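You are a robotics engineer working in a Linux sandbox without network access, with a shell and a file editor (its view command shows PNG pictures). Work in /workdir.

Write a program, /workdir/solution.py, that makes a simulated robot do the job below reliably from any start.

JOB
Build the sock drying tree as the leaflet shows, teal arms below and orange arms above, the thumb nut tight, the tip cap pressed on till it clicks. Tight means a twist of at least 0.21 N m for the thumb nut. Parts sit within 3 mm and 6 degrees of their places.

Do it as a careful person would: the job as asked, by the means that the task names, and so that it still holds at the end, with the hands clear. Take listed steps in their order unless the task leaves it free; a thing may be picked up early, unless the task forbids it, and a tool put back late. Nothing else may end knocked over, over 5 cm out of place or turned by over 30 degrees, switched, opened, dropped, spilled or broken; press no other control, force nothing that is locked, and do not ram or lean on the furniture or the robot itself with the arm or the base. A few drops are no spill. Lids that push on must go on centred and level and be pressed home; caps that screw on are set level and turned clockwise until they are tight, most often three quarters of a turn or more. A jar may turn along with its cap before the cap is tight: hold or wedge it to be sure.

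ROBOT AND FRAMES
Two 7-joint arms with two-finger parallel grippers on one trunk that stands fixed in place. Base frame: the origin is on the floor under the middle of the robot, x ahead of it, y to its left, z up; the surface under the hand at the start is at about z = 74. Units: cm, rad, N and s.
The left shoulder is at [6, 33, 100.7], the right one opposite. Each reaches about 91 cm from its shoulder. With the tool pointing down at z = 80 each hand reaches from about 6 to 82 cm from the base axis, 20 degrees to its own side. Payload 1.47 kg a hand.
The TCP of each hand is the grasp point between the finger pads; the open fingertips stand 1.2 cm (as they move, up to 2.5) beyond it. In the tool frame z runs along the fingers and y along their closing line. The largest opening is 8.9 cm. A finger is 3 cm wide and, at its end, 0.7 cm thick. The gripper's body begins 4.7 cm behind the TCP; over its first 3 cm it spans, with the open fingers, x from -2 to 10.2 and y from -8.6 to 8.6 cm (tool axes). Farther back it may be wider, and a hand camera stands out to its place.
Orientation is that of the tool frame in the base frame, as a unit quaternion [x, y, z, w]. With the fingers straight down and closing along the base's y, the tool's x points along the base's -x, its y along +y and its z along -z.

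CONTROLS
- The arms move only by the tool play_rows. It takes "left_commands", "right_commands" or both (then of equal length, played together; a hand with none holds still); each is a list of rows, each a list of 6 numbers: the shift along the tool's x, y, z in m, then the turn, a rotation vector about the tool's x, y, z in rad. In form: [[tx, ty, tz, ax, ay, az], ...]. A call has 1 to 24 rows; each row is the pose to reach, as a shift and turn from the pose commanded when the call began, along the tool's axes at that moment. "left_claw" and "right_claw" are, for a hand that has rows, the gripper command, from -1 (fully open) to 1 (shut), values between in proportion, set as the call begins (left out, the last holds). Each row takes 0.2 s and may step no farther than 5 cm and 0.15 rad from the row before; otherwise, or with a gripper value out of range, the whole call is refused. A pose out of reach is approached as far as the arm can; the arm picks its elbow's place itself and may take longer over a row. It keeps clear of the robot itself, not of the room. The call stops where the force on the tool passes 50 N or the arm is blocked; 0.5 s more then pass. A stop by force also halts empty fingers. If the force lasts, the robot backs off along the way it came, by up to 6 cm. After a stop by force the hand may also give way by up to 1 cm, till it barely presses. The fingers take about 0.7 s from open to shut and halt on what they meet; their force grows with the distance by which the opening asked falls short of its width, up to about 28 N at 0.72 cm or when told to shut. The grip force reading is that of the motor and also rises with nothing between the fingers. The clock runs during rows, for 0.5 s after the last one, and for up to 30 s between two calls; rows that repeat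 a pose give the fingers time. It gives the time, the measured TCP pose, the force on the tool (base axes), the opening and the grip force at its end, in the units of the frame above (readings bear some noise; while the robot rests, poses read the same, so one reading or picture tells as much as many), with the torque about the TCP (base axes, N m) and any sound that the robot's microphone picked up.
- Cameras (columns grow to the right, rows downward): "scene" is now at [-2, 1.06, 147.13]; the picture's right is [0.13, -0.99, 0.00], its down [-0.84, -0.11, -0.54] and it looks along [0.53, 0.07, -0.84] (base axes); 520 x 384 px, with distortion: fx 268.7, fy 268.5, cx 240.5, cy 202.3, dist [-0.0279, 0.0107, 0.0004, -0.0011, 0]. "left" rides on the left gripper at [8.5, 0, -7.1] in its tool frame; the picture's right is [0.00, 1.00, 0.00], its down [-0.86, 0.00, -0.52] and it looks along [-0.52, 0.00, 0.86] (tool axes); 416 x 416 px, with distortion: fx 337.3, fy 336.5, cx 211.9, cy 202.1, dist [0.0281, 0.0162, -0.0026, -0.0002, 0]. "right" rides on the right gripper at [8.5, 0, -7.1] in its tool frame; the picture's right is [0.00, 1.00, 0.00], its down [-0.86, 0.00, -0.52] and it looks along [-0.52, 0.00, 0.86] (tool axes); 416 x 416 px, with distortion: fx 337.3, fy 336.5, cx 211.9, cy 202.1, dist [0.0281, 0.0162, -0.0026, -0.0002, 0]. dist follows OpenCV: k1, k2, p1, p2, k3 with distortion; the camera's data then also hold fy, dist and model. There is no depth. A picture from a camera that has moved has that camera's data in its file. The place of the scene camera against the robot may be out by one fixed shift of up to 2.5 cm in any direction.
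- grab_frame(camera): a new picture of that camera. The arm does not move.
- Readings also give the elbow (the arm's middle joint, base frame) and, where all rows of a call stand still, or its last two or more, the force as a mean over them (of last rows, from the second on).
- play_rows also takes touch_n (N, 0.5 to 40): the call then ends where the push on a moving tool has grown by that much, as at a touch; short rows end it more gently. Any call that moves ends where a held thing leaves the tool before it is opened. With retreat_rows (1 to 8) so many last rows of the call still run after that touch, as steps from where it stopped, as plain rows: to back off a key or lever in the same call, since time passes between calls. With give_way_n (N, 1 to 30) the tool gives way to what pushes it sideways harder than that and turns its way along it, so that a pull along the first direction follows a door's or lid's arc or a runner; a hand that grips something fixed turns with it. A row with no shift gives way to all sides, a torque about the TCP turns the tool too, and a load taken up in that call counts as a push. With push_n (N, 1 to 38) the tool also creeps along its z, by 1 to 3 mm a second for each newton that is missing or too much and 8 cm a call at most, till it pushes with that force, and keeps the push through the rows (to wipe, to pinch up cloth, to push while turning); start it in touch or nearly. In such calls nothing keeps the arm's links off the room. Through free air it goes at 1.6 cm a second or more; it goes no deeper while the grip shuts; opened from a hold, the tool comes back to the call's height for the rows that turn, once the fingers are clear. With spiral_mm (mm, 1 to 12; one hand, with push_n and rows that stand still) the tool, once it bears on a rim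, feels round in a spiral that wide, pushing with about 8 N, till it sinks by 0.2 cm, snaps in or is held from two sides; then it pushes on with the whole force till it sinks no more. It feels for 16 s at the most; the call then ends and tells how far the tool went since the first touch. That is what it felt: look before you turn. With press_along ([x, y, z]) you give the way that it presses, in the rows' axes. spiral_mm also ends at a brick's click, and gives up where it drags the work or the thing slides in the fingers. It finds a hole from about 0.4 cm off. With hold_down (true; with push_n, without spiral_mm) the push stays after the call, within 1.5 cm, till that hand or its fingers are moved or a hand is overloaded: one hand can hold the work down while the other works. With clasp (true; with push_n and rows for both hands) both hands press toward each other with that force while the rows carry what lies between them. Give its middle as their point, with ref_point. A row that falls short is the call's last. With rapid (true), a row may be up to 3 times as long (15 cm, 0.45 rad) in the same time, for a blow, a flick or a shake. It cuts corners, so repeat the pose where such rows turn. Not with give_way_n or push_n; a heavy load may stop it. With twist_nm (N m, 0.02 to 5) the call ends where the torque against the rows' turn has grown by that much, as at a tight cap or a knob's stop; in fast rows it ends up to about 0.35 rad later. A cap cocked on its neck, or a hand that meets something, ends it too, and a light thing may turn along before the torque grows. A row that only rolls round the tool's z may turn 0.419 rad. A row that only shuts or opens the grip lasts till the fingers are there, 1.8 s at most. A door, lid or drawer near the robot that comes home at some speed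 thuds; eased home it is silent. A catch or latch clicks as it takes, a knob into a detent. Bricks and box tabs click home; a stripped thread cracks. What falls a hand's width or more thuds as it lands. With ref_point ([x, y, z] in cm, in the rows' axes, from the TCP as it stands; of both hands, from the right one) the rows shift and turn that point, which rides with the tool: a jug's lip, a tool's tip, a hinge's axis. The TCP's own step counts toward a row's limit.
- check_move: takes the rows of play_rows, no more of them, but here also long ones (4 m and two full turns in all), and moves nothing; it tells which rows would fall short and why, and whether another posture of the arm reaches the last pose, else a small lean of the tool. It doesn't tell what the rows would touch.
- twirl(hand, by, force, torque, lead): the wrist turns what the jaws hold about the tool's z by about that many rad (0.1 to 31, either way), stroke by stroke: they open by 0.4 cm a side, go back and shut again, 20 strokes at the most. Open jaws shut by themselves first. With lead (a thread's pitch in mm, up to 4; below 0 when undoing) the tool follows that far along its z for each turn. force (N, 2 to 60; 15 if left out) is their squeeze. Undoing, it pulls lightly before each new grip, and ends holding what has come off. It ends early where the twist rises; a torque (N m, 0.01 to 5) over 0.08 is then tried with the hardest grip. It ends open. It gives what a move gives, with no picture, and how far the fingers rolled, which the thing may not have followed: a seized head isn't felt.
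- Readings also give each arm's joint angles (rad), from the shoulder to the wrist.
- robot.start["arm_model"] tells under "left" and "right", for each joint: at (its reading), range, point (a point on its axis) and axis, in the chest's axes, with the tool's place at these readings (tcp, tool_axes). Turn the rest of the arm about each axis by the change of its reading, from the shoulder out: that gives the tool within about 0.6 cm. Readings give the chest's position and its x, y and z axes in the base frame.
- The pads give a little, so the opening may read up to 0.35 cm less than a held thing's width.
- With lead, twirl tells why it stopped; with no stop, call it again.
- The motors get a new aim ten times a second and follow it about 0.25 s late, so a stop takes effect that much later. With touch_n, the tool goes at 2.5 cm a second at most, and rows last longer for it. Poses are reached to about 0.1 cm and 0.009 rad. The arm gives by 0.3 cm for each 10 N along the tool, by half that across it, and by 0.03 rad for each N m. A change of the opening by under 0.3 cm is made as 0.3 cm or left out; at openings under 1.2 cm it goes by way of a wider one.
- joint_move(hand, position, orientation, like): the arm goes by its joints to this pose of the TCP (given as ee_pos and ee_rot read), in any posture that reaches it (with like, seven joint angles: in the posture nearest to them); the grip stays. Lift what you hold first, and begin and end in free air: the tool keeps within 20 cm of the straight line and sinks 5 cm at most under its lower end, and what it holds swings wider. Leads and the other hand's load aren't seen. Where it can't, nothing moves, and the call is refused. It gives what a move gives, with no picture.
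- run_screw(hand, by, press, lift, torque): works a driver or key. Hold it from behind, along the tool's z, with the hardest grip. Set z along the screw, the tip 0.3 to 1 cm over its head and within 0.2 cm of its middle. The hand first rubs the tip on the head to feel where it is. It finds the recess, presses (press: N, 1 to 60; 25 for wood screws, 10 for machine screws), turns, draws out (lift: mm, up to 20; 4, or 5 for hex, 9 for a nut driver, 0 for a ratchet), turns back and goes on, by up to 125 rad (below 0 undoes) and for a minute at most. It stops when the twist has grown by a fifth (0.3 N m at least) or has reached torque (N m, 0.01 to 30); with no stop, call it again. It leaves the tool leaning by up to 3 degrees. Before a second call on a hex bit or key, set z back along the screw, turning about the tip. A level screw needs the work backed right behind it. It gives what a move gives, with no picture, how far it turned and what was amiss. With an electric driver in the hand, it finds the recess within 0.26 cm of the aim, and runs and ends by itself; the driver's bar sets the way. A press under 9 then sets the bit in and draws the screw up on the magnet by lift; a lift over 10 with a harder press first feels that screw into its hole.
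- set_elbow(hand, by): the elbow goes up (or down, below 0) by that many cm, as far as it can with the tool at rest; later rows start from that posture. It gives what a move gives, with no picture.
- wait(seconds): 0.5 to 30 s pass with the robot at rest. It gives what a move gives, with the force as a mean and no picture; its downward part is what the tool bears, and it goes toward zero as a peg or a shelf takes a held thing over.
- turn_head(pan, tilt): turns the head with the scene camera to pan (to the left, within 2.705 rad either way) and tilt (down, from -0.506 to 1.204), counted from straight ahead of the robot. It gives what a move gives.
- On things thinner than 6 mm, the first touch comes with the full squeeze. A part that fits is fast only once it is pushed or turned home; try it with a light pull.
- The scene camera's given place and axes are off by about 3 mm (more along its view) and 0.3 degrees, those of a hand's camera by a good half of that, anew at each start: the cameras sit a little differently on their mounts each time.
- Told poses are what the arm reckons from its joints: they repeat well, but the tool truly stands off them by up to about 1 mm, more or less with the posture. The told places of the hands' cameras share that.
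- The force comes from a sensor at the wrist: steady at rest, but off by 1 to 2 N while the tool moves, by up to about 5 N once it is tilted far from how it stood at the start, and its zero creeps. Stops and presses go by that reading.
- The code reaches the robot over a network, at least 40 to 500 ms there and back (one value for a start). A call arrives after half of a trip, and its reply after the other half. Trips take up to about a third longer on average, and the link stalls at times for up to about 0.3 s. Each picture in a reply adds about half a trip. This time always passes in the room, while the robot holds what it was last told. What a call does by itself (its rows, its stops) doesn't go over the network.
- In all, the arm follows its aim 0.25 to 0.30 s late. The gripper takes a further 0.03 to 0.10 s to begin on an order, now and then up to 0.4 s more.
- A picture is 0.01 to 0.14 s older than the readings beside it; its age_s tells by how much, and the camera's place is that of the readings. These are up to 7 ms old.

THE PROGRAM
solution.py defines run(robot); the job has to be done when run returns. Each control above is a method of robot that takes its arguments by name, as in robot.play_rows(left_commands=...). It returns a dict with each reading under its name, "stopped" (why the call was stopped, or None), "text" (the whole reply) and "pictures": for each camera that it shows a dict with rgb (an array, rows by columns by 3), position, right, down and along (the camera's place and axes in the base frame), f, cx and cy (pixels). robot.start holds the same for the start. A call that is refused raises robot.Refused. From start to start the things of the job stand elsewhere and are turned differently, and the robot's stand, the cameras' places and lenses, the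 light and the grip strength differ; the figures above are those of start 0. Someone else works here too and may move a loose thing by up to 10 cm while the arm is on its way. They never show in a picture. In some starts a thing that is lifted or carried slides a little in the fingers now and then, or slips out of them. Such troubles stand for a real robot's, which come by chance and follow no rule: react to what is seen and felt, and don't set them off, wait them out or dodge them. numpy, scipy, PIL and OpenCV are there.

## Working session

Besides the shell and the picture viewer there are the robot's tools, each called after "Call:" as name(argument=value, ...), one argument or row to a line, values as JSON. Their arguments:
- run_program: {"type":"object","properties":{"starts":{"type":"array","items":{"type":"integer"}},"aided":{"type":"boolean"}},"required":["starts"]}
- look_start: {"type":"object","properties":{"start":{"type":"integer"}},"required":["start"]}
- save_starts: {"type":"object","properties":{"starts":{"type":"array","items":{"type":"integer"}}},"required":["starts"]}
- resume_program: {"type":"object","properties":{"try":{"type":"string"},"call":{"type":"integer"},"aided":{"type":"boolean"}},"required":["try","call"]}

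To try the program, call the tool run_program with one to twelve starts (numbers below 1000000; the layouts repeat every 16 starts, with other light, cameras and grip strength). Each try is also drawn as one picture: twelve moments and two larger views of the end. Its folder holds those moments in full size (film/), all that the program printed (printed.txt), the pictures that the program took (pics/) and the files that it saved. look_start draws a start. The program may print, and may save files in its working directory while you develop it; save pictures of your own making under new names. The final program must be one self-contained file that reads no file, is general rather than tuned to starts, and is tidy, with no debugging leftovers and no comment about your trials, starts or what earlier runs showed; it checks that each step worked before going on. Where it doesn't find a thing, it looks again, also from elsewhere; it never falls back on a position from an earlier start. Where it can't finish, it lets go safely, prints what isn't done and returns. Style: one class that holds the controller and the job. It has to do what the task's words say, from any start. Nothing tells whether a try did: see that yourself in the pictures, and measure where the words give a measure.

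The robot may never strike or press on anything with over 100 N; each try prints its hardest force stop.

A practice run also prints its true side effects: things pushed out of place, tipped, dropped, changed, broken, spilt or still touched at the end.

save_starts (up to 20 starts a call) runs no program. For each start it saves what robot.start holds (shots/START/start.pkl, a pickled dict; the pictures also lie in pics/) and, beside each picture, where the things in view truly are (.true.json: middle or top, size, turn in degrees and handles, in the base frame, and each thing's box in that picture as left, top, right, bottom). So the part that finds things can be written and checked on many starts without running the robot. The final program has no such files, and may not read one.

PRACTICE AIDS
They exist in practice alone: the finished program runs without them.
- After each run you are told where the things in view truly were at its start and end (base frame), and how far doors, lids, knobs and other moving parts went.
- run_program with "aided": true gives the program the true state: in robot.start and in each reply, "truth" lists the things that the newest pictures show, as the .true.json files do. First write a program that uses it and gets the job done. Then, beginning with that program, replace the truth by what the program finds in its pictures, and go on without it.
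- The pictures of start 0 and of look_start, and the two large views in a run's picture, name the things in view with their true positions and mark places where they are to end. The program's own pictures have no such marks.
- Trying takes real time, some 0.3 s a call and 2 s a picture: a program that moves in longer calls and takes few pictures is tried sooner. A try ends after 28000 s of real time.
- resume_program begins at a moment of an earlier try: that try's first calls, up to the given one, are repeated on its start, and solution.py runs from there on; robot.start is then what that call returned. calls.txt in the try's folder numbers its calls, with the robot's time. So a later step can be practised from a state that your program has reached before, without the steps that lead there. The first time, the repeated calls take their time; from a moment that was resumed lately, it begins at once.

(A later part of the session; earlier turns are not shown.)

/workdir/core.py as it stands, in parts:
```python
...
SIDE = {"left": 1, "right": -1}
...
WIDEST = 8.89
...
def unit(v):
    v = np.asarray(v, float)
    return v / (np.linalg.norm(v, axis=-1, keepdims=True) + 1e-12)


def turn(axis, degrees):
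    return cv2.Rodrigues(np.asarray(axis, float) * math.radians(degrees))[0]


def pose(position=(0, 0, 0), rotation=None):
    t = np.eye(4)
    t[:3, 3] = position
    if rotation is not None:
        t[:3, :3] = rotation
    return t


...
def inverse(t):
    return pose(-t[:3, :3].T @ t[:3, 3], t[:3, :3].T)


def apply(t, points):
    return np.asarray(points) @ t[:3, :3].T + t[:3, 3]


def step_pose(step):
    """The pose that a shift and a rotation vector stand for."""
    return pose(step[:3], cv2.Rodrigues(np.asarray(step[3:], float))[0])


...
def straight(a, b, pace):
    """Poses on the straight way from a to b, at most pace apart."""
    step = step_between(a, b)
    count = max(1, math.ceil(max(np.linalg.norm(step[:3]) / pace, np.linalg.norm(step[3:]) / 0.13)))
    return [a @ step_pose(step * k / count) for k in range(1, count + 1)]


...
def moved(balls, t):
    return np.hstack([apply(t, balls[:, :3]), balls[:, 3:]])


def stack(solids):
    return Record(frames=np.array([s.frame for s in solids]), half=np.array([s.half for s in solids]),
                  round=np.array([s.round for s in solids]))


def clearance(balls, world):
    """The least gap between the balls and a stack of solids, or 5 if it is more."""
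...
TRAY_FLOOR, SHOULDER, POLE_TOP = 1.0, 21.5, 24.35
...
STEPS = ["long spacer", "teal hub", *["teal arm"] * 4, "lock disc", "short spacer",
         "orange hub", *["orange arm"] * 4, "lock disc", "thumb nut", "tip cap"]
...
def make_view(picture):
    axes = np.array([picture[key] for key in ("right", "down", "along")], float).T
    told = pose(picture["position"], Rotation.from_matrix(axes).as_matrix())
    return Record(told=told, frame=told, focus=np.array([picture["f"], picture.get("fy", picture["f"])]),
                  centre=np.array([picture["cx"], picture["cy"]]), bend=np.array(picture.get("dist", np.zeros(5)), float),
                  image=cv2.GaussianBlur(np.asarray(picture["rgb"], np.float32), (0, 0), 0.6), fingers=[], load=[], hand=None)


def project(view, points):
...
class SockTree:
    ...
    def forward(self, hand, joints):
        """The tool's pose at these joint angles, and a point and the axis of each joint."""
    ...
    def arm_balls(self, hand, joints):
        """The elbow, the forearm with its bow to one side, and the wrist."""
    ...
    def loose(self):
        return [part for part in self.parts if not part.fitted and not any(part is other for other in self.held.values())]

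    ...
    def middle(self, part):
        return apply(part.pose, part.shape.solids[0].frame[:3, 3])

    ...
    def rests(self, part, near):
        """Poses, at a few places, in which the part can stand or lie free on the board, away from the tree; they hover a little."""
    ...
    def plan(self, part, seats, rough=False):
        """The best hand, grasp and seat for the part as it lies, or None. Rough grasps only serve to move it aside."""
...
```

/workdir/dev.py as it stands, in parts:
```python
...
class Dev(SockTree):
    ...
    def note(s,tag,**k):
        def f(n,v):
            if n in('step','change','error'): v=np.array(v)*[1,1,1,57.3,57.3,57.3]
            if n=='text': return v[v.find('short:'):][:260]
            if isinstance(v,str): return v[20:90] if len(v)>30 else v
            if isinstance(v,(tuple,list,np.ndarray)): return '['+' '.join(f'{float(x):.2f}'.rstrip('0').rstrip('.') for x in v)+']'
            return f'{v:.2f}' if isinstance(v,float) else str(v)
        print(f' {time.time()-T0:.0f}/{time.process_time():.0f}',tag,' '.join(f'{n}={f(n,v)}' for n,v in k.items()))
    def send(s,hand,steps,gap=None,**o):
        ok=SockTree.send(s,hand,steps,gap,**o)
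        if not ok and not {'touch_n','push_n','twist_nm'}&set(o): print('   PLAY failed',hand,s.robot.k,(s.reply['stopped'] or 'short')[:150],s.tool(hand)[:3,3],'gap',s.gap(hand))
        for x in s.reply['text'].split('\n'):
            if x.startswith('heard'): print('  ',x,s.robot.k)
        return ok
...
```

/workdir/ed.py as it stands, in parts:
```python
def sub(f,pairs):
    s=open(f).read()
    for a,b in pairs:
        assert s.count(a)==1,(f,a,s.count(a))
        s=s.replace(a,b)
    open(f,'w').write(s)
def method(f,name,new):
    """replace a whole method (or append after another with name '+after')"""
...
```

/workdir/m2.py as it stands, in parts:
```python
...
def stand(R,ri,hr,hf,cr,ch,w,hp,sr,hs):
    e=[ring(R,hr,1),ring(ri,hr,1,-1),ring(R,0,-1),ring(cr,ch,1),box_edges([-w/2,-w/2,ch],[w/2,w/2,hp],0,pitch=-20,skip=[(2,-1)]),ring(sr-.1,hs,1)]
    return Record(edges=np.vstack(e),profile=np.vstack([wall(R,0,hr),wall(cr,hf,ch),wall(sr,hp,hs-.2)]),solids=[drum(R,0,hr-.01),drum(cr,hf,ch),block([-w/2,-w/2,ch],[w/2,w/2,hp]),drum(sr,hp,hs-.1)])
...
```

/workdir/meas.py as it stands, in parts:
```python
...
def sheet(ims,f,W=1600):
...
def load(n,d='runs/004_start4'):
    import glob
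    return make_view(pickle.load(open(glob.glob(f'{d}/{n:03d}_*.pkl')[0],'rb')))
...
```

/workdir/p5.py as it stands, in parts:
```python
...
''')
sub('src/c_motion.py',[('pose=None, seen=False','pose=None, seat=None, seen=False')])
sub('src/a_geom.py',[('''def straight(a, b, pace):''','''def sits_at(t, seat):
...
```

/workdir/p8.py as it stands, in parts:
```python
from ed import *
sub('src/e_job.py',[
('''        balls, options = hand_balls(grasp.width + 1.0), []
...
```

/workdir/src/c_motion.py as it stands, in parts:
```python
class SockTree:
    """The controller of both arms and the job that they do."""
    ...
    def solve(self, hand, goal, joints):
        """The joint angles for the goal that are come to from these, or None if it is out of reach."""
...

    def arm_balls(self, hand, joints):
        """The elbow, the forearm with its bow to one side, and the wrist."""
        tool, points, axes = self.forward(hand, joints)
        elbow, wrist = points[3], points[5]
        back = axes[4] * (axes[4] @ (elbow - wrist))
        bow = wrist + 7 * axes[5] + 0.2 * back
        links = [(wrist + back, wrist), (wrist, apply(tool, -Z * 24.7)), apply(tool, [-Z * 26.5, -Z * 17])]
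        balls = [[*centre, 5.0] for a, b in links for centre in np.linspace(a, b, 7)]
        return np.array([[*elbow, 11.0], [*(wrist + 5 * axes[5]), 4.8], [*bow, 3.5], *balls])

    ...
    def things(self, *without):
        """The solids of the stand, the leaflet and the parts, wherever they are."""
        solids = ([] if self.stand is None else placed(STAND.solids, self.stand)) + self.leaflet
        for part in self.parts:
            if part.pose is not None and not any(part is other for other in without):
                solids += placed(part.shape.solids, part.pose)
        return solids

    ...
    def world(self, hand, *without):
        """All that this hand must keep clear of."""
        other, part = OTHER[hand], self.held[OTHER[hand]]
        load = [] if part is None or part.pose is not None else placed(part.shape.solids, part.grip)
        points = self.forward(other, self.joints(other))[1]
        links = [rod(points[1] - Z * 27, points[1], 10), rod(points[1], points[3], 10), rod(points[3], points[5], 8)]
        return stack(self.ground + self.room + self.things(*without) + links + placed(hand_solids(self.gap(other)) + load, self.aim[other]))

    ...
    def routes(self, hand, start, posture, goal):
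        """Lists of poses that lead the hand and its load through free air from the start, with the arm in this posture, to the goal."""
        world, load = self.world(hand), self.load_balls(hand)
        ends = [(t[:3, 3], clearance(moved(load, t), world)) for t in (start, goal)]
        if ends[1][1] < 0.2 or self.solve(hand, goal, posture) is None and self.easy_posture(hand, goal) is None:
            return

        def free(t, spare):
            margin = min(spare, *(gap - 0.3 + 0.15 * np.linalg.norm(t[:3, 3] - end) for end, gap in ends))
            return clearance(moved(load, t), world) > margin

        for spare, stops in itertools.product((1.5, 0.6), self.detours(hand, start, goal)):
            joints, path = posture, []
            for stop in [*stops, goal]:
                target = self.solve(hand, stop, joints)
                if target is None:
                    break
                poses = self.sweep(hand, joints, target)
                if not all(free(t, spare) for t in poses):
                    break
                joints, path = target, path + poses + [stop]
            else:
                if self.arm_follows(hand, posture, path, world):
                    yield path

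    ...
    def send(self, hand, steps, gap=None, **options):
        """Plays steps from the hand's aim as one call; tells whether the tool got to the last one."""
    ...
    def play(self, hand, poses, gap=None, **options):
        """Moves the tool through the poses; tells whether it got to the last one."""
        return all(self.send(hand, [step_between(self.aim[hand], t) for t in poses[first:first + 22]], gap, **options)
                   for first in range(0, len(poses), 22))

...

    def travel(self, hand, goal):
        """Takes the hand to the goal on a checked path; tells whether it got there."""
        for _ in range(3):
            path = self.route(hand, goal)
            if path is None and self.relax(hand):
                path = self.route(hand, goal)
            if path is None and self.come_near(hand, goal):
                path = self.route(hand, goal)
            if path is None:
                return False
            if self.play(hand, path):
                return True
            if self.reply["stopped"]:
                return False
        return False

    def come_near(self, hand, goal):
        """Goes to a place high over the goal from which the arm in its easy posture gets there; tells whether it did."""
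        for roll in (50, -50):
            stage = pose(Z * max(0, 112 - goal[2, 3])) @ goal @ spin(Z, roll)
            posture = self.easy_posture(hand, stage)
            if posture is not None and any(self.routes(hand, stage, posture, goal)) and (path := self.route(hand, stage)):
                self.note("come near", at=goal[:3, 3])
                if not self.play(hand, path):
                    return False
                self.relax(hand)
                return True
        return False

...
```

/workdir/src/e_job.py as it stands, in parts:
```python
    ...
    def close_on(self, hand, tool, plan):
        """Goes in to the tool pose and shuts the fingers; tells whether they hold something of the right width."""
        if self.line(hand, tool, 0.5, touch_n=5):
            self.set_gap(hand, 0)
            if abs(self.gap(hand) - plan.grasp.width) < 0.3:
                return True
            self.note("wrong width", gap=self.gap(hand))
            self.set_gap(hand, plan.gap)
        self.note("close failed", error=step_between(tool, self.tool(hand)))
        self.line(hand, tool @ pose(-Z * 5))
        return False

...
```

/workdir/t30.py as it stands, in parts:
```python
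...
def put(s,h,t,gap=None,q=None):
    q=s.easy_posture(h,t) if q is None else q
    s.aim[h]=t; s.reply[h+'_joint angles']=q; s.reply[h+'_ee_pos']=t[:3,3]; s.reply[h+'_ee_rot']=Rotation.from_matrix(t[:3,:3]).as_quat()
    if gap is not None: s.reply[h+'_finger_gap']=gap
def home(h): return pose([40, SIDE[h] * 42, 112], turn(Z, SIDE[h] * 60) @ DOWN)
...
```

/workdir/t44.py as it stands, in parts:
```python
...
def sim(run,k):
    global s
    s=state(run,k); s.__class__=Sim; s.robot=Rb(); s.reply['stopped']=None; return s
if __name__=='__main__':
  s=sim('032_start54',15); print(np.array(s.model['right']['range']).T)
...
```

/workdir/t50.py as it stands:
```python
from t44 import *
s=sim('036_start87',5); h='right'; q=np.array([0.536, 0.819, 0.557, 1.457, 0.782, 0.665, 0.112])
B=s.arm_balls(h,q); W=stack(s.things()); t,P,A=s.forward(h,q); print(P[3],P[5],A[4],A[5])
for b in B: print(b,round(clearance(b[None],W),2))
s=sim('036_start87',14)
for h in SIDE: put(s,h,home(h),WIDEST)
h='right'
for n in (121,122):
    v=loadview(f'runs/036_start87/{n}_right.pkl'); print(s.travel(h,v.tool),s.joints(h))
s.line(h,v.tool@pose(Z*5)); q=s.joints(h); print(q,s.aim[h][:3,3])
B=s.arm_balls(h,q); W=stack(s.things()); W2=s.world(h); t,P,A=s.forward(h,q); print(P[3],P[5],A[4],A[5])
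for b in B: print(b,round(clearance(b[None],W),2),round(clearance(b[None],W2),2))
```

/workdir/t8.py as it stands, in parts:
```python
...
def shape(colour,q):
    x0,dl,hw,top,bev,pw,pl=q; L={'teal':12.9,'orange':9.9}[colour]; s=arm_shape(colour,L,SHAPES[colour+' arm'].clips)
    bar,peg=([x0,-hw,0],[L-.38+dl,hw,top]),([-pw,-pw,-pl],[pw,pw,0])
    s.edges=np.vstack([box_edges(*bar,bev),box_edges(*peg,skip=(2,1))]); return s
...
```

Call:
run_program(
  starts=[87],
  aided=true,
)

```text
start 87: the program ran to its end; ended at 51 s after 34 calls; force stops 0; side effects: none; picture: runs/038_start87/film.png
truly, at the start (base frame, cm): long spacer middle [60.6, 29.0, 77.7], turned -81.0 degrees; teal hub middle [50.5, 49.5, 75.5], turned 93.0 degrees; teal clip arm middle [62.1, 44.0, 75.1], turned 48.0 degrees; teal clip arm middle [36.8, 33.3, 77.5], turned 90.0 degrees; teal clip arm middle [41.3, 33.3, 77.5], turned 90.0 degrees; teal clip arm middle [45.8, 33.3, 77.5], turned 90.0 degrees; lock disc middle [54.3, 32.7, 76.3], turned -90.0 degrees; short spacer middle [58.2, 5.3, 77.7], turned -159.0 degrees; orange hub middle [61.1, -32.6, 74.8], turned -77.0 degrees; orange clip arm middle [36.7, -17.3, 77.5], turned 70.0 degrees; orange clip arm middle [44.4, -28.8, 76.9], turned 74.0 degrees; orange clip arm middle [60.9, -13.4, 75.7], turned -101.0 degrees; orange clip arm middle [57.4, -25.8, 76.9], turned 180.0 degrees; lock disc middle [54.3, -16.3, 76.3], turned -90.0 degrees; thumb nut middle [28.0, 34.0, 75.5], turned 132.0 degrees; yellow tip cap middle [30.3, 8.9, 76.2], turned -51.0 degrees
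truly, at the end (base frame, cm): long spacer middle [60.6, 29.0, 77.7], turned -81.0 degrees; teal hub middle [50.5, 49.5, 75.5], turned 93.0 degrees; teal clip arm middle [62.1, 44.0, 75.1], turned 48.0 degrees; teal clip arm middle [36.8, 33.3, 77.5], turned 90.0 degrees; teal clip arm middle [41.3, 33.3, 77.5], turned 90.0 degrees; teal clip arm middle [45.8, 33.3, 77.5], turned 90.0 degrees; lock disc middle [54.3, 32.7, 76.3], turned -90.0 degrees; short spacer middle [58.2, 5.3, 77.7], turned -159.0 degrees; orange hub middle [61.1, -32.6, 74.8], turned -77.0 degrees; orange clip arm middle [44.4, -28.8, 76.9], turned 74.0 degrees; orange clip arm middle [60.9, -13.4, 75.7], turned -101.0 degrees; orange clip arm middle [57.4, -25.8, 76.9], turned 180.0 degrees; lock disc middle [54.3, -16.3, 76.3], turned -90.0 degrees; thumb nut middle [28.0, 34.0, 75.5], turned 132.0 degrees; yellow tip cap middle [30.3, 8.9, 76.2], turned -51.0 degrees; sock tree leaflet middle [76.7, 10.7, 87.3], turned -86.0 degrees
[45.68 -5.86 92.2 ]
 -> [ 45.98  -5.66 106.78]
[47.7   8.23 98.23]
 -> [ 46.18   7.19 115.39]
[ 51.97  13.49 106.65]
[59.55 -9.06 98.24]
 -> [ 58.03 -10.11 115.39]
[ 65.99  -6.98 106.65]
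[ 63.45   6.31 111.87]
[ 74.38   7.83 109.66]
[ 76.34  -4.18 101.21]
 -> [ 73.75  -6.36 122.56]
```

```bash
cd /workdir && cat > t52.py <<'E'
from t44 import *
def draw(im,v,B,sc):
    m=np.zeros(im.shape[:2],np.uint8)
    for b in B:
        d=apply(inverse(v.frame),b[:3])
        if d[2]<8: continue
        u=unit(b[:3]-v.frame[:3,3]); a=unit(np.cross(u,Z)); c=np.cross(u,a)
        P=project(v,np.array([b[:3]+b[3]*(a*math.cos(t)+c*math.sin(t)) for t in np.linspace(0,6.28,30)]))
        cv2.fillConvexPoly(m,((P+.5)*sc).astype(np.int32),1)
    cv2.drawContours(im,cv2.findContours(m,cv2.RETR_LIST,cv2.CHAIN_APPROX_NONE)[0],-1,(0,0,255),1)
s=sim('038_start87',0); ims=[]
def balls(self,hand,joints):
    tool, points, axes = self.forward(hand, joints)
    elbow, wrist = points[3], points[5]
    forearm = wrist - np.array([[25, 0], [21, 0], [17, 0], [13, 0.5], [9, 4], [5, 5], [0, 4], [0, 0]]) @ axes[4:6]
    others = [elbow, elbow - 5 * axes[3], (elbow+forearm[0])/2 - 4*axes[3], *apply(tool, np.outer([-17, -20, -23, -25.5], Z)), (wrist + apply(tool, -Z * 25.5)) / 2]
    return np.array([[*c, 4.5] for c in [*forearm, *others]])
for q,p in pickle.load(open('runs/038_start87/arm.pk','rb')):
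    v=make_view(p); im=cv2.resize(np.ascontiguousarray(p['rgb'][...,::-1]),None,fx=1.8,fy=1.8); draw(im,v,balls(s,'right',q) if len(sys.argv)<2 else s.arm_balls('right',q),1.8); ims.append(im[130:620])
sheet(ims,W=2100)
E
python3 t52.py
```

```text
(no output)
```

View /workdir/v/a.png

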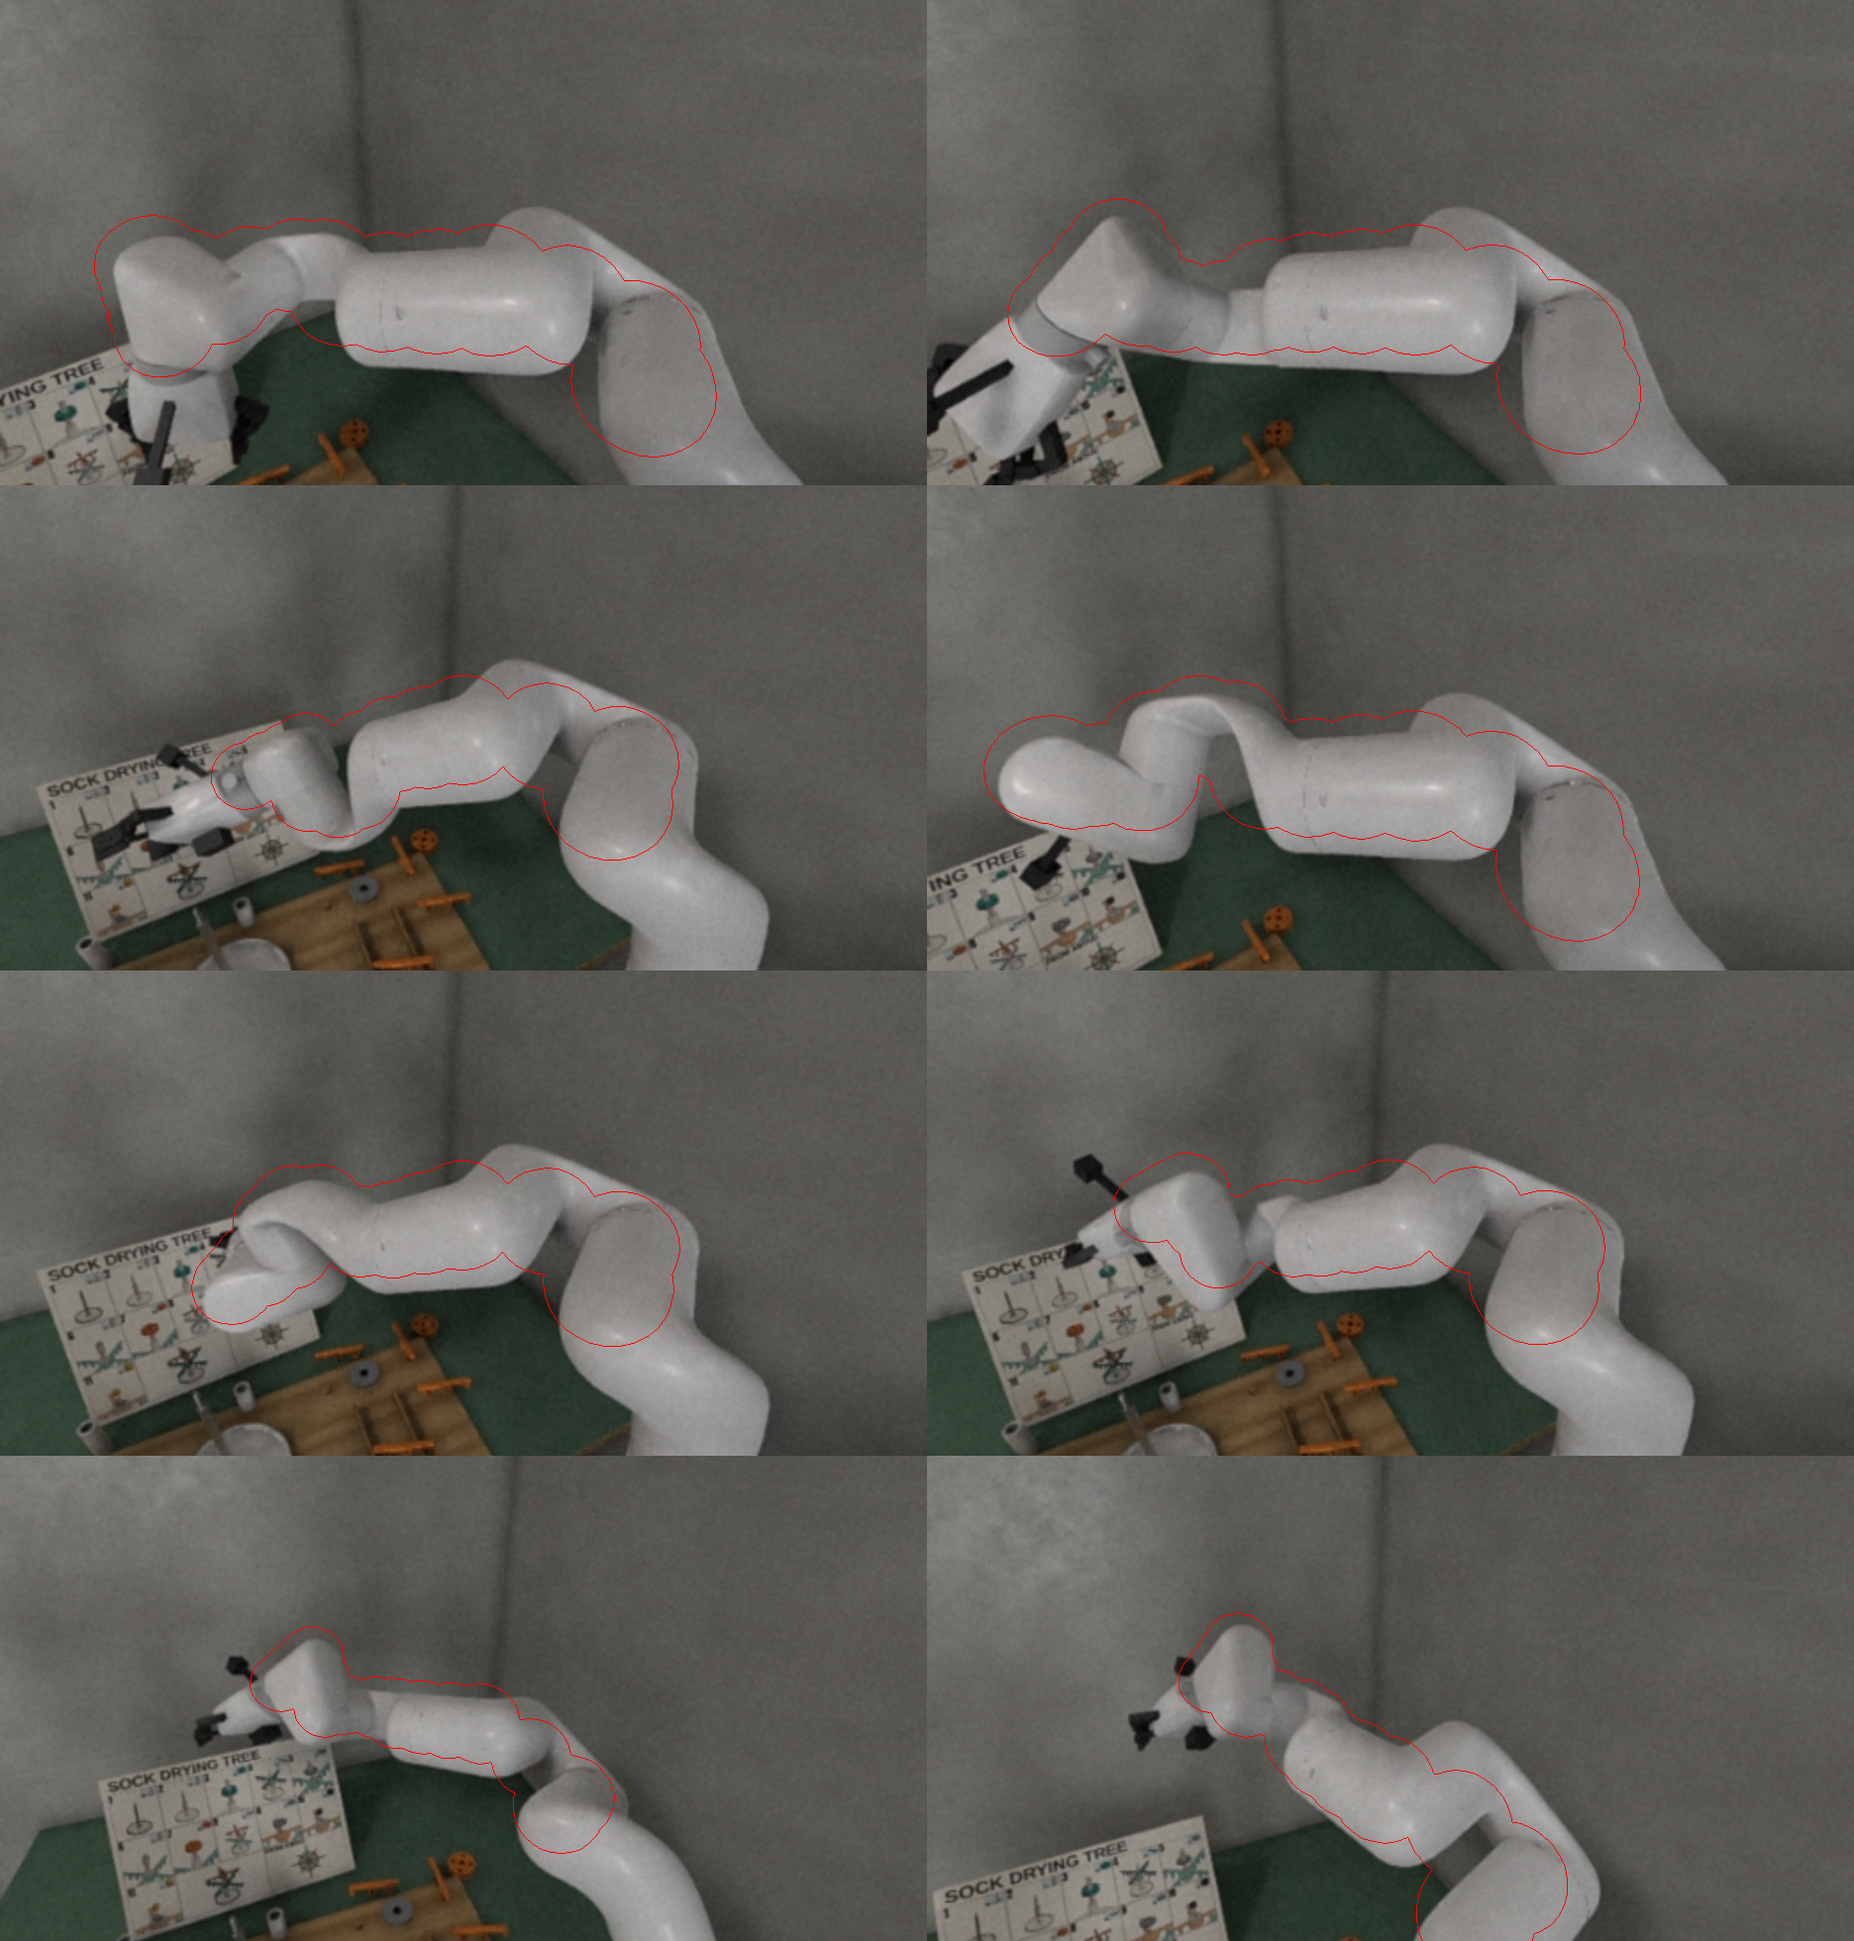

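```bash
cd /workdir && cat ed.py && cat > /tmp/e1.py <<'E'
from ed import *
method('src/c_motion.py','arm_balls','''    def arm_balls(self, hand, joints):
        """The elbow, the forearm, which bulges to one side at both its ends, and the wrist."""
        tool, points, axes = self.forward(hand, joints)
        forearm = points[5] - np.array([[25, 0], [21, 0], [17, 0], [13, 0], [9, 4], [5, 5], [0, 4.5], [0, -1]]) @ axes[4:6]
        wrist = [*np.linspace(points[5], apply(tool, -Z * 24.7), 4), *apply(tool, np.linspace(-Z * 26.5, -Z * 17, 5))]
        return np.array([[*points[3], 11], [*(forearm[0] - 6 * axes[3]), 6], *([*centre, 5] for centre in [*forearm, *wrist])])
''')
method('src/c_motion.py','arm_follows','''    def drift(self, hand, joints, path):
        """The postures that the arm drifts to when it follows the path pose by pose, as far as it reaches."""
        for t in path:
            joints = self.solve(hand, t, joints)
            if joints is None:
                return
            yield joints

    def arm_follows(self, hand, joints, path, world):
        """Tells whether the arm gets along the whole path and stays clear, or comes clear, on its way."""
        least, count = clearance(self.arm_balls(hand, joints), world) - 0.3, 0
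        for count, posture in enumerate(self.drift(hand, joints, path), 1):
            if clearance(self.arm_balls(hand, posture), world) < min(0, least + 0.25 * count):
                return False
        return count == len(path)
''')
sub('src/c_motion.py',[('''    def travel(self, hand, goal):''','''    def follow(self, hand, path):
        """Plays the path for as long as the arm's true posture allows. Where the upper arm is twisted the elbow may swing either way, so it goes by short pieces there."""
        while path:
            count = 5 if any(abs(posture[2]) > 1.25 for posture in self.drift(hand, self.joints(hand), path[:22])) else 22
            piece, path = path[:count], path[count:]
            if not self.play(hand, piece) or not self.arm_follows(hand, self.joints(hand), path, self.world(hand)):
                self.note("follow ended", left=len(path), joints=self.joints(hand))
                return False
        return True

    def travel(self, hand, goal):'''),
('''            if self.play(hand, path):
                return True''','''            if self.follow(hand, path):
                return True'''),
('''                if not self.play(hand, path):
                    return False
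                self.relax''','''                if not self.follow(hand, path):
                    return False
                self.relax''')])
sub('src/e_job.py',[('''        """Goes in to the tool pose and shuts the fingers; tells whether they hold something of the right width."""
''','''        """Goes in to the tool pose and shuts the fingers; tells whether they hold something of the right width."""
        if not self.arm_follows(hand, self.joints(hand), straight(self.aim[hand], tool, 2.0), stack(self.ground + self.room + self.things())):
            self.note("arm in the way", joints=self.joints(hand))
            return False
''')])
sub('dev.py',[('''        ok=SockTree.send(s,hand,steps,gap,**o)
''','''        Q=list(s.drift(hand,s.joints(hand),[s.aim[hand]@step_pose(x) for x in steps]))
        ok=SockTree.send(s,hand,steps,gap,**o)
        if ok and len(Q)==len(steps):
            e=np.linalg.norm(s.arm_balls(hand,Q[-1])-s.arm_balls(hand,s.joints(hand)),axis=1)
            if e[2:].max()>1.5: print('   DRIFT',hand,s.robot.k,len(steps),e[0].round(1),e[2:].max().round(1),e[7:].max().round(1),Q[-1],s.joints(hand))
''')])
E
PYTHONPATH=. python3 /tmp/e1.py && python3 mk.py e4.py && python3 t50.py | sort -k6 -n | awk 'NR<4' ; python3 t50.py | grep -v " 5.0$"; cat t47.py
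```

```text
def sub(f,pairs):
    s=open(f).read()
    for a,b in pairs:
        assert s.count(a)==1,(f,a,s.count(a))
        s=s.replace(a,b)
    open(f,'w').write(s)
def method(f,name,new):
    """replace a whole method (or append after another with name '+after')"""
    import re
    s=open(f).read(); add=name.startswith('+'); name=name.lstrip('+')
    m=re.search(r'^    def '+name+r'\(.*?(?=^    def |^    # ---|\Z)',s,re.S|re.M); assert m,name
    new=new.strip('\n')+'\n'; last=m.end()==len(s)
    body=(m.group(0).rstrip('\n')+'\n\n' if add else '')+(new if new.strip() else '')
    if body and not last: body+='\n'
    open(f,'w').write(s[:m.start()]+body+s[m.end():])
[34.44 18.56 97.73  5.  ] -1.34 -1.34
[35.67 14.18 99.85  5.  ] -1.1 -1.1
[ 0.5   1.19  1.03  1.44 -1.07  0.76 -1.01] [27.32 33.6  77.48]
[ 25.63 -18.13 117.46] [ 40.46  11.08 104.82] [ 0.3   0.79 -0.54] [-0.11  0.59  0.8 ]
[ 39.5   4.2 103.5   5. ] 2.45
[ 40.94   8.44 101.21   5.  ] -1.05
[ 40.35  11.67 105.62   5.  ] 3.17
[ 40.46  11.08 104.82   5.  ] 2.28
[ 42.82  11.95 104.5    5.  ] 1.43
[ 45.18  12.82 104.17   5.  ] 1.45
[ 47.54  13.68 103.85   5.  ] 2.36
[ 48.17  12.36 104.9    5.  ] 2.48
[ 47.34  14.1  103.52   5.  ] 2.42
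[ 46.51  15.84 102.13   5.  ] 3.07
[ 45.67  17.58 100.74   5.  ] 4.3
True [ 0.92  1.17  0.99  0.72 -0.86  1.52 -0.94]
True [ 0.42  1.1   1.11  1.54 -1.03  0.81 -1.01]
[ 0.5   1.19  1.03  1.44 -1.07  0.76 -1.01] [27.32 33.6  77.48]
[ 28.55 -15.39 109.01] [29.99 17.84 97.76] [-0.15  0.89 -0.42] [-0.99 -0.16  0.01]
[ 36.82  -6.25 103.59   6.  ] 3.54 3.54
[ 35.27  10.44 101.56   5.  ] 1.92 1.92
[35.67 14.18 99.85  5.  ] -1.1 -1.1
[34.44 18.56 97.73  5.  ] -1.34 -1.34
[29.01 17.68 97.77  5.  ] 2.64 2.64
[29.99 17.84 97.76  5.  ] 1.77 1.77
[29.62 20.17 98.68  5.  ] 3.4 3.4
# offline: plans for every stage of stored runs, compare availability and time
from t44 import *
import t44
for run in sys.argv[1:]:
  for k in (1,2,5,6,7,9,12,13,14,15):
    s=sim(run,k)
    for h in SIDE: put(s,h,home(h),WIDEST)
    c=[p for p in s.loose() if p.name==STEPS[k] and p.pose is not None]
    if not c: continue
    part=c[0]; t=time.time(); pl=s.plan(part,s.seats(part))
    if pl is None: print(run,k,part.name,'NO PLAN'); continue
    part.pose=part.pose@pl.flip; h=pl.hand; s.reply[h+'_finger_gap']=pl.gap
    a=s.travel(h,part.pose@pl.grasp.tool@pose(-Z*5)); s.line(h,part.pose@pl.grasp.tool); s.reply[h+'_finger_gap']=pl.grasp.width
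    L=s.headroom(h,part); s.take(part,pl); s.shift(h,Z*L)
    b=s.travel(h,pose(Z*2)@s.entry(part,pl.seat)@pl.grasp.tool); s.shift(h,-Z*2); d=s.lowest(s.aim[h],hand_balls(s.gap(h)+.5),s.world(h),s.descent(part,pl.seat))
    print(run,k,part.name,h,round(pl.cost,1),a,b,round(d,1),round(s.arm_depth(h,d),1),round(time.time()-t))
```

```bash
cd /workdir && cat > t53.py <<'E'
# coverage of dropped-part positions: python3 t53.py RUN stage n [seed]
from t44 import *
run,k,n=sys.argv[1],int(sys.argv[2]),int(sys.argv[3]); rng=np.random.default_rng(int(sys.argv[4]) if len(sys.argv)>4 else 0)
s=sim(run,k)
for h in SIDE: put(s,h,home(h),WIDEST)
part=[p for p in s.loose() if p.name==STEPS[k]][0]; sh=part.shape; part.misses=[]
for p in s.loose(): p.pose=None
def drop():
    W=stack(s.ground+s.things(part))
    while True:
        r=20*math.sqrt(rng.uniform()); a=rng.uniform(0,360); roll=rng.choice({'cap':(0,90,90,90),'spacer':(90,),'arm':(90,-90)}.get(sh.kind,(0,)))
        t=pose(s.stand[:3,3]+turn(Z,a)@X*r,turn(Z,rng.uniform(0,360))@turn(X,roll))@inverse(sh.solids[0].frame)
        b=moved(sh.balls,t); t=pose(Z*(s.stand[2,3]+(TRAY_FLOOR if r<8 else 0)-(b[:,2]-b[:,3]).min()))@t
        if clearance(moved(sh.balls,t),W)>-0.02 and -15<t[0,3]-s.stand[0,3]<13: return t,r,a,roll
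if __name__=='__main__':
  bad=0
  for i in range(n):
    part.pose,r,a,roll=drop(); t=time.time()
    pl=s.plan(part,s.rests(part,s.middle(part)),rough=True)
    if pl is None: bad+=1; print(f'r {r:.1f} a {a:.0f} roll {roll} axis {(math.degrees(math.atan2(part.pose[1,2],part.pose[0,2]))-a)%180:.0f} t {time.time()-t:.0f}',flush=True)
  print(STEPS[k],bad,'of',n)
E
(timeout 550 python3 t53.py 036_start81 15 60 > o1.txt &  timeout 550 python3 t53.py 036_start81 14 60 > o2.txt; wait); cat o1.txt o2.txt
```

```text
r 16.0 a 97 roll 90 axis 179 t 4
r 10.9 a 152 roll 90 axis 128 t 4
r 7.1 a 241 roll 90 axis 70 t 4
r 12.4 a 359 roll 90 axis 84 t 3
r 11.1 a 175 roll 90 axis 71 t 3
r 9.5 a 224 roll 90 axis 76 t 4
r 14.1 a 191 roll 90 axis 2 t 2
r 12.9 a 264 roll 90 axis 161 t 2
r 6.8 a 262 roll 90 axis 161 t 4
r 19.6 a 54 roll 90 axis 27 t 3
r 15.0 a 93 roll 90 axis 84 t 3
r 12.1 a 28 roll 90 axis 117 t 4
r 10.5 a 253 roll 90 axis 63 t 3
r 13.1 a 176 roll 90 axis 13 t 2
r 11.1 a 97 roll 90 axis 124 t 4
r 11.2 a 66 roll 90 axis 161 t 4
r 15.2 a 70 roll 90 axis 29 t 3
r 6.0 a 353 roll 90 axis 122 t 5
r 11.3 a 68 roll 90 axis 85 t 3
r 5.4 a 180 roll 90 axis 178 t 4
r 13.6 a 183 roll 90 axis 121 t 3
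r 15.2 a 71 roll 90 axis 130 t 3
r 9.5 a 130 roll 90 axis 110 t 3
r 14.7 a 41 roll 90 axis 50 t 3
r 13.0 a 353 roll 90 axis 88 t 3
r 14.2 a 271 roll 90 axis 170 t 4
r 18.6 a 253 roll 90 axis 123 t 2
r 5.4 a 171 roll 0 axis 9 t 10
tip cap 28 of 60
r 17.8 a 83 roll 0 axis 97 t 6
r 6.5 a 226 roll 0 axis 134 t 9
r 4.0 a 264 roll 0 axis 96 t 11
r 3.4 a 259 roll 0 axis 101 t 10
r 11.1 a 97 roll 0 axis 83 t 7
r 18.6 a 89 roll 0 axis 91 t 4
r 5.4 a 180 roll 0 axis 0 t 9
r 5.4 a 25 roll 0 axis 155 t 9
r 6.1 a 208 roll 0 axis 152 t 9
r 5.4 a 171 roll 0 axis 9 t 9
thumb nut 10 of 60
```

```bash
cd /workdir && ls -d runs/*/log.txt | wc -l; for f in runs/*/log.txt; do grep -A4 " dropped name" $f | grep "dropped\|pick name\|no plan" | sed "s/grasp=.*//; s|^|$(echo $f | cut -d/ -f2)|"; done | cut -c1-110
```

```text
59
026_start19 1244/62 dropped name=orange arm at=[38.18 -19.56 88.87]
026_start19 1306/71 pick name=orange arm hand=right at=[47.02 -22.15 78.45] 
026_start19 2176/124 dropped name=tip cap at=[32.77 21.48 82.71]
026_start19 2186/125 pick name=tip cap hand=left at=[32.69 21.32 76.35] 
026_start23 656/45 dropped name=teal arm at=[46.25 12.16 107.2]
026_start23 677/47 no plan name=teal arm at=[35.86 21.41 75.88] axis=[0.94 0.34 -0.02]
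026_start23 687/50 pick name=tip cap hand=left at=[32.17 19.21 76.33] 
027_start22 3839/568 dropped name=tip cap at=[26.38 9.09 98.46]
027_start22 3947/573 pick name=tip cap hand=left at=[49.55 35.71 76.22] 
027_start23 534/58 dropped name=teal arm at=[56.89 41.83 91.63]
027_start23 604/67 pick name=teal arm hand=left at=[45.82 33.28 78.99] 
027_start23 754/82 dropped name=teal arm at=[44.55 16.06 91.91]
027_start23 779/84 pick name=teal arm hand=left at=[43.46 23.18 78.58] 
027_start23 1176/96 dropped name=orange hub at=[61.15 -26.09 93.66]
027_start23 1201/99 no plan name=orange hub at=[61.62 -28.92 75.48] axis=[-0.18 -0.14 0.97]
027_start23 1202/100 pick name=orange hub hand=right at=[61.62 -28.92 75.48] 
027_start24 687/86 dropped name=teal arm at=[35.45 39.62 85.1]
027_start24 711/87 no plan name=teal arm at=[40.58 44.72 74.7] axis=[-0.2 -0.97 0.15]
027_start24 713/88 pick name=teal arm hand=left at=[40.58 44.72 74.7] 
029_start42 2118/123 dropped name=orange arm at=[45.26 -13.52 96.99]
029_start42 2144/124 no plan name=orange arm at=[49.58 -20.63 76.79] axis=[0.96 -0.27 0.04]
029_start42 2148/128 pick name=orange arm hand=right at=[49.58 -20.63 76.79] 
029_start43 325/30 dropped name=teal hub at=[52.7 11.35 103.89]
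029_start43 355/33 pick name=teal hub hand=left at=[55.91 15.44 77.63] 
029_start43 1310/75 dropped name=orange arm at=[60.84 -19.68 88.41]
029_start43 1383/79 no plan name=orange arm at=[63.92 -22.73 76.03] axis=[0.25 -0.97 0]
029_start43 1934/111 dropped name=thumb nut at=[37.15 -0 99.65]
029_start43 1973/115 pick name=thumb nut hand=right at=[35.02 -2.72 76] 
029_start44 1675/114 dropped name=orange arm at=[49.34 -25.87 82.29]
029_start44 1688/115 no plan name=orange arm at=[45.44 -26.86 75.8] axis=[0.02 -1 0.1]
029_start44 1690/117 pick name=orange arm hand=right at=[45.44 -26.86 75.8] 
031_start41 178/31 dropped name=teal hub at=[59.9 30.25 95.08]
031_start41 193/33 pick name=teal hub hand=left at=[59.98 35.4 75.99] 
031_start41 790/70 dropped name=orange arm at=[53.25 -20.29 88.77]
031_start41 803/72 pick name=orange arm hand=right at=[50.9 -22.24 78.35] 
031_start41 2028/123 dropped name=tip cap at=[41.89 -10.96 89.48]
031_start41 2047/125 no plan name=tip cap at=[37.54 -13.38 76.1] axis=[-0 0.02 -1]
031_start41 2058/127 no plan name=tip cap at=[37.61 -13.47 76.29] axis=[-0 -0.01 -1]
031_start41 2068/128 no plan name=tip cap at=[37.63 -13.5 76.3] axis=[0 -0 -1]
032_start49 402/57 dropped name=short spacer at=[45.92 -5.59 85.09]
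032_start49 419/65 pick name=tip cap hand=right at=[39.99 -8.25 76.33] 
032_start49 463/73 pick name=teal arm hand=left at=[36.27 33.29 78.9] 
032_start49 1065/128 dropped name=orange arm at=[38.23 -13.22 87.33]
032_start49 1075/131 pick name=orange arm hand=right at=[38.74 -14.96 79.15] 
033_start66 450/52 dropped name=long spacer at=[53.24 18.06 97.51]
033_start66 471/55 pick name=long spacer hand=left at=[59.86 18.2 76.73] 
033_start66 1428/106 dropped name=orange hub at=[53.48 -21.94 94.36]
033_start66 1441/107 pick name=orange hub hand=right at=[52.66 -24.35 75.93] 
033_start67 448/52 dropped name=long spacer at=[58.68 6.61 93.81]
033_start67 468/55 pick name=long spacer hand=left at=[63.81 5.8 75.57] 
033_start68 510/55 dropped name=teal hub at=[47.63 37 92.23]
033_start68 531/57 pick name=teal hub hand=left at=[47.46 39.51 75.47] 
033_start68 1138/114 dropped name=teal arm at=[37.77 7.16 95.08]
033_start68 1163/118 no plan name=teal arm at=[37.48 1.7 75.84] axis=[-0.79 0.61 0.08]
033_start68 1171/122 pick name=teal arm hand=left at=[37.48 1.7 75.84] 
036_start67 1245/189 dropped name=short spacer at=[49.41 -2.42 91.34]
036_start67 1278/199 pick name=short spacer hand=right at=[51.01 -5.16 77.68] 
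036_start74 628/79 dropped name=teal arm at=[47.48 6.6 91.85]
036_start74 653/82 no plan name=teal arm at=[49.73 9.75 77] axis=[0.36 -0.93 0.03]
036_start74 671/90 pick name=teal arm hand=left at=[49.73 9.75 77] 
036_start74 1115/148 dropped name=lock disc at=[39.72 3.15 104.27]
036_start74 1187/154 pick name=lock disc hand=right at=[46.33 -13 76.34] 
036_start81 516/72 dropped name=short spacer at=[45.86 -5.6 84.93]
036_start81 558/81 pick name=tip cap hand=right at=[40.05 -8.28 76.3] 
036_start81 618/89 pick name=teal arm hand=left at=[36.34 33.28 78.97] 
036_start81 1219/168 dropped name=orange arm at=[38.13 -13.17 87.67]
036_start81 1228/171 pick name=orange arm hand=right at=[38.82 -14.99 79.12] 
036_start81 2225/272 dropped name=tip cap at=[47.59 -4.76 98.01]
036_start81 2246/278 no plan name=tip cap at=[45.73 -0.22 76.25] axis=[-1 -0.07 0.03]
036_start81 2264/286 no plan name=tip cap at=[45.74 -0.24 76.28] axis=[-1 -0.06 0.02]
036_start81 2279/293 no plan name=tip cap at=[45.75 -0.23 76.25] axis=[-1 -0.06 0.01]
036_start92 1125/202 dropped name=teal arm at=[50.23 6.06 103.56]
```

```bash
cd /workdir && ( (for k in 13 8 6; do timeout 280 python3 t53.py 036_start81 $k 40; done) > o1.txt & (for k in 7 12 ; do timeout 280 python3 t53.py 036_start81 $k 40; done) > o2.txt; wait); cat o1.txt o2.txt | tr '\n' ';'
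```

```text
Still running in the background as job /tmp/bash_jobs.1000/b5f36484a4e0 (pid 6616).
```

```bash
cd /workdir && cat o1.txt o2.txt | tr '\n' ';'
```

```text
r 5.1 a 303 roll 0 axis 57 t 15;r 16.2 a 99 roll 0 axis 81 t 7;orange hub 0 of 40;r 5.1 a 303 roll 0 axis 57 t 6;lock disc 1 of 40;r 16.0 a 97 roll 90 axis 8 t 9;r 5.8 a 300 roll 90 axis 74 t 13;r 4.0 a 264 roll 90 axis 48 t 11;r 5.1 a 303 roll 90 axis 171 t 10;r 12.0 a 206 roll -90 axis 0 t 2;r 11.2 a 66 roll 90 axis 161 t 2;r 15.2 a 71 roll -90 axis 130 t 2;r 3.1 a 59 roll 90 axis 169 t 3;orange arm 4 of 40;
```

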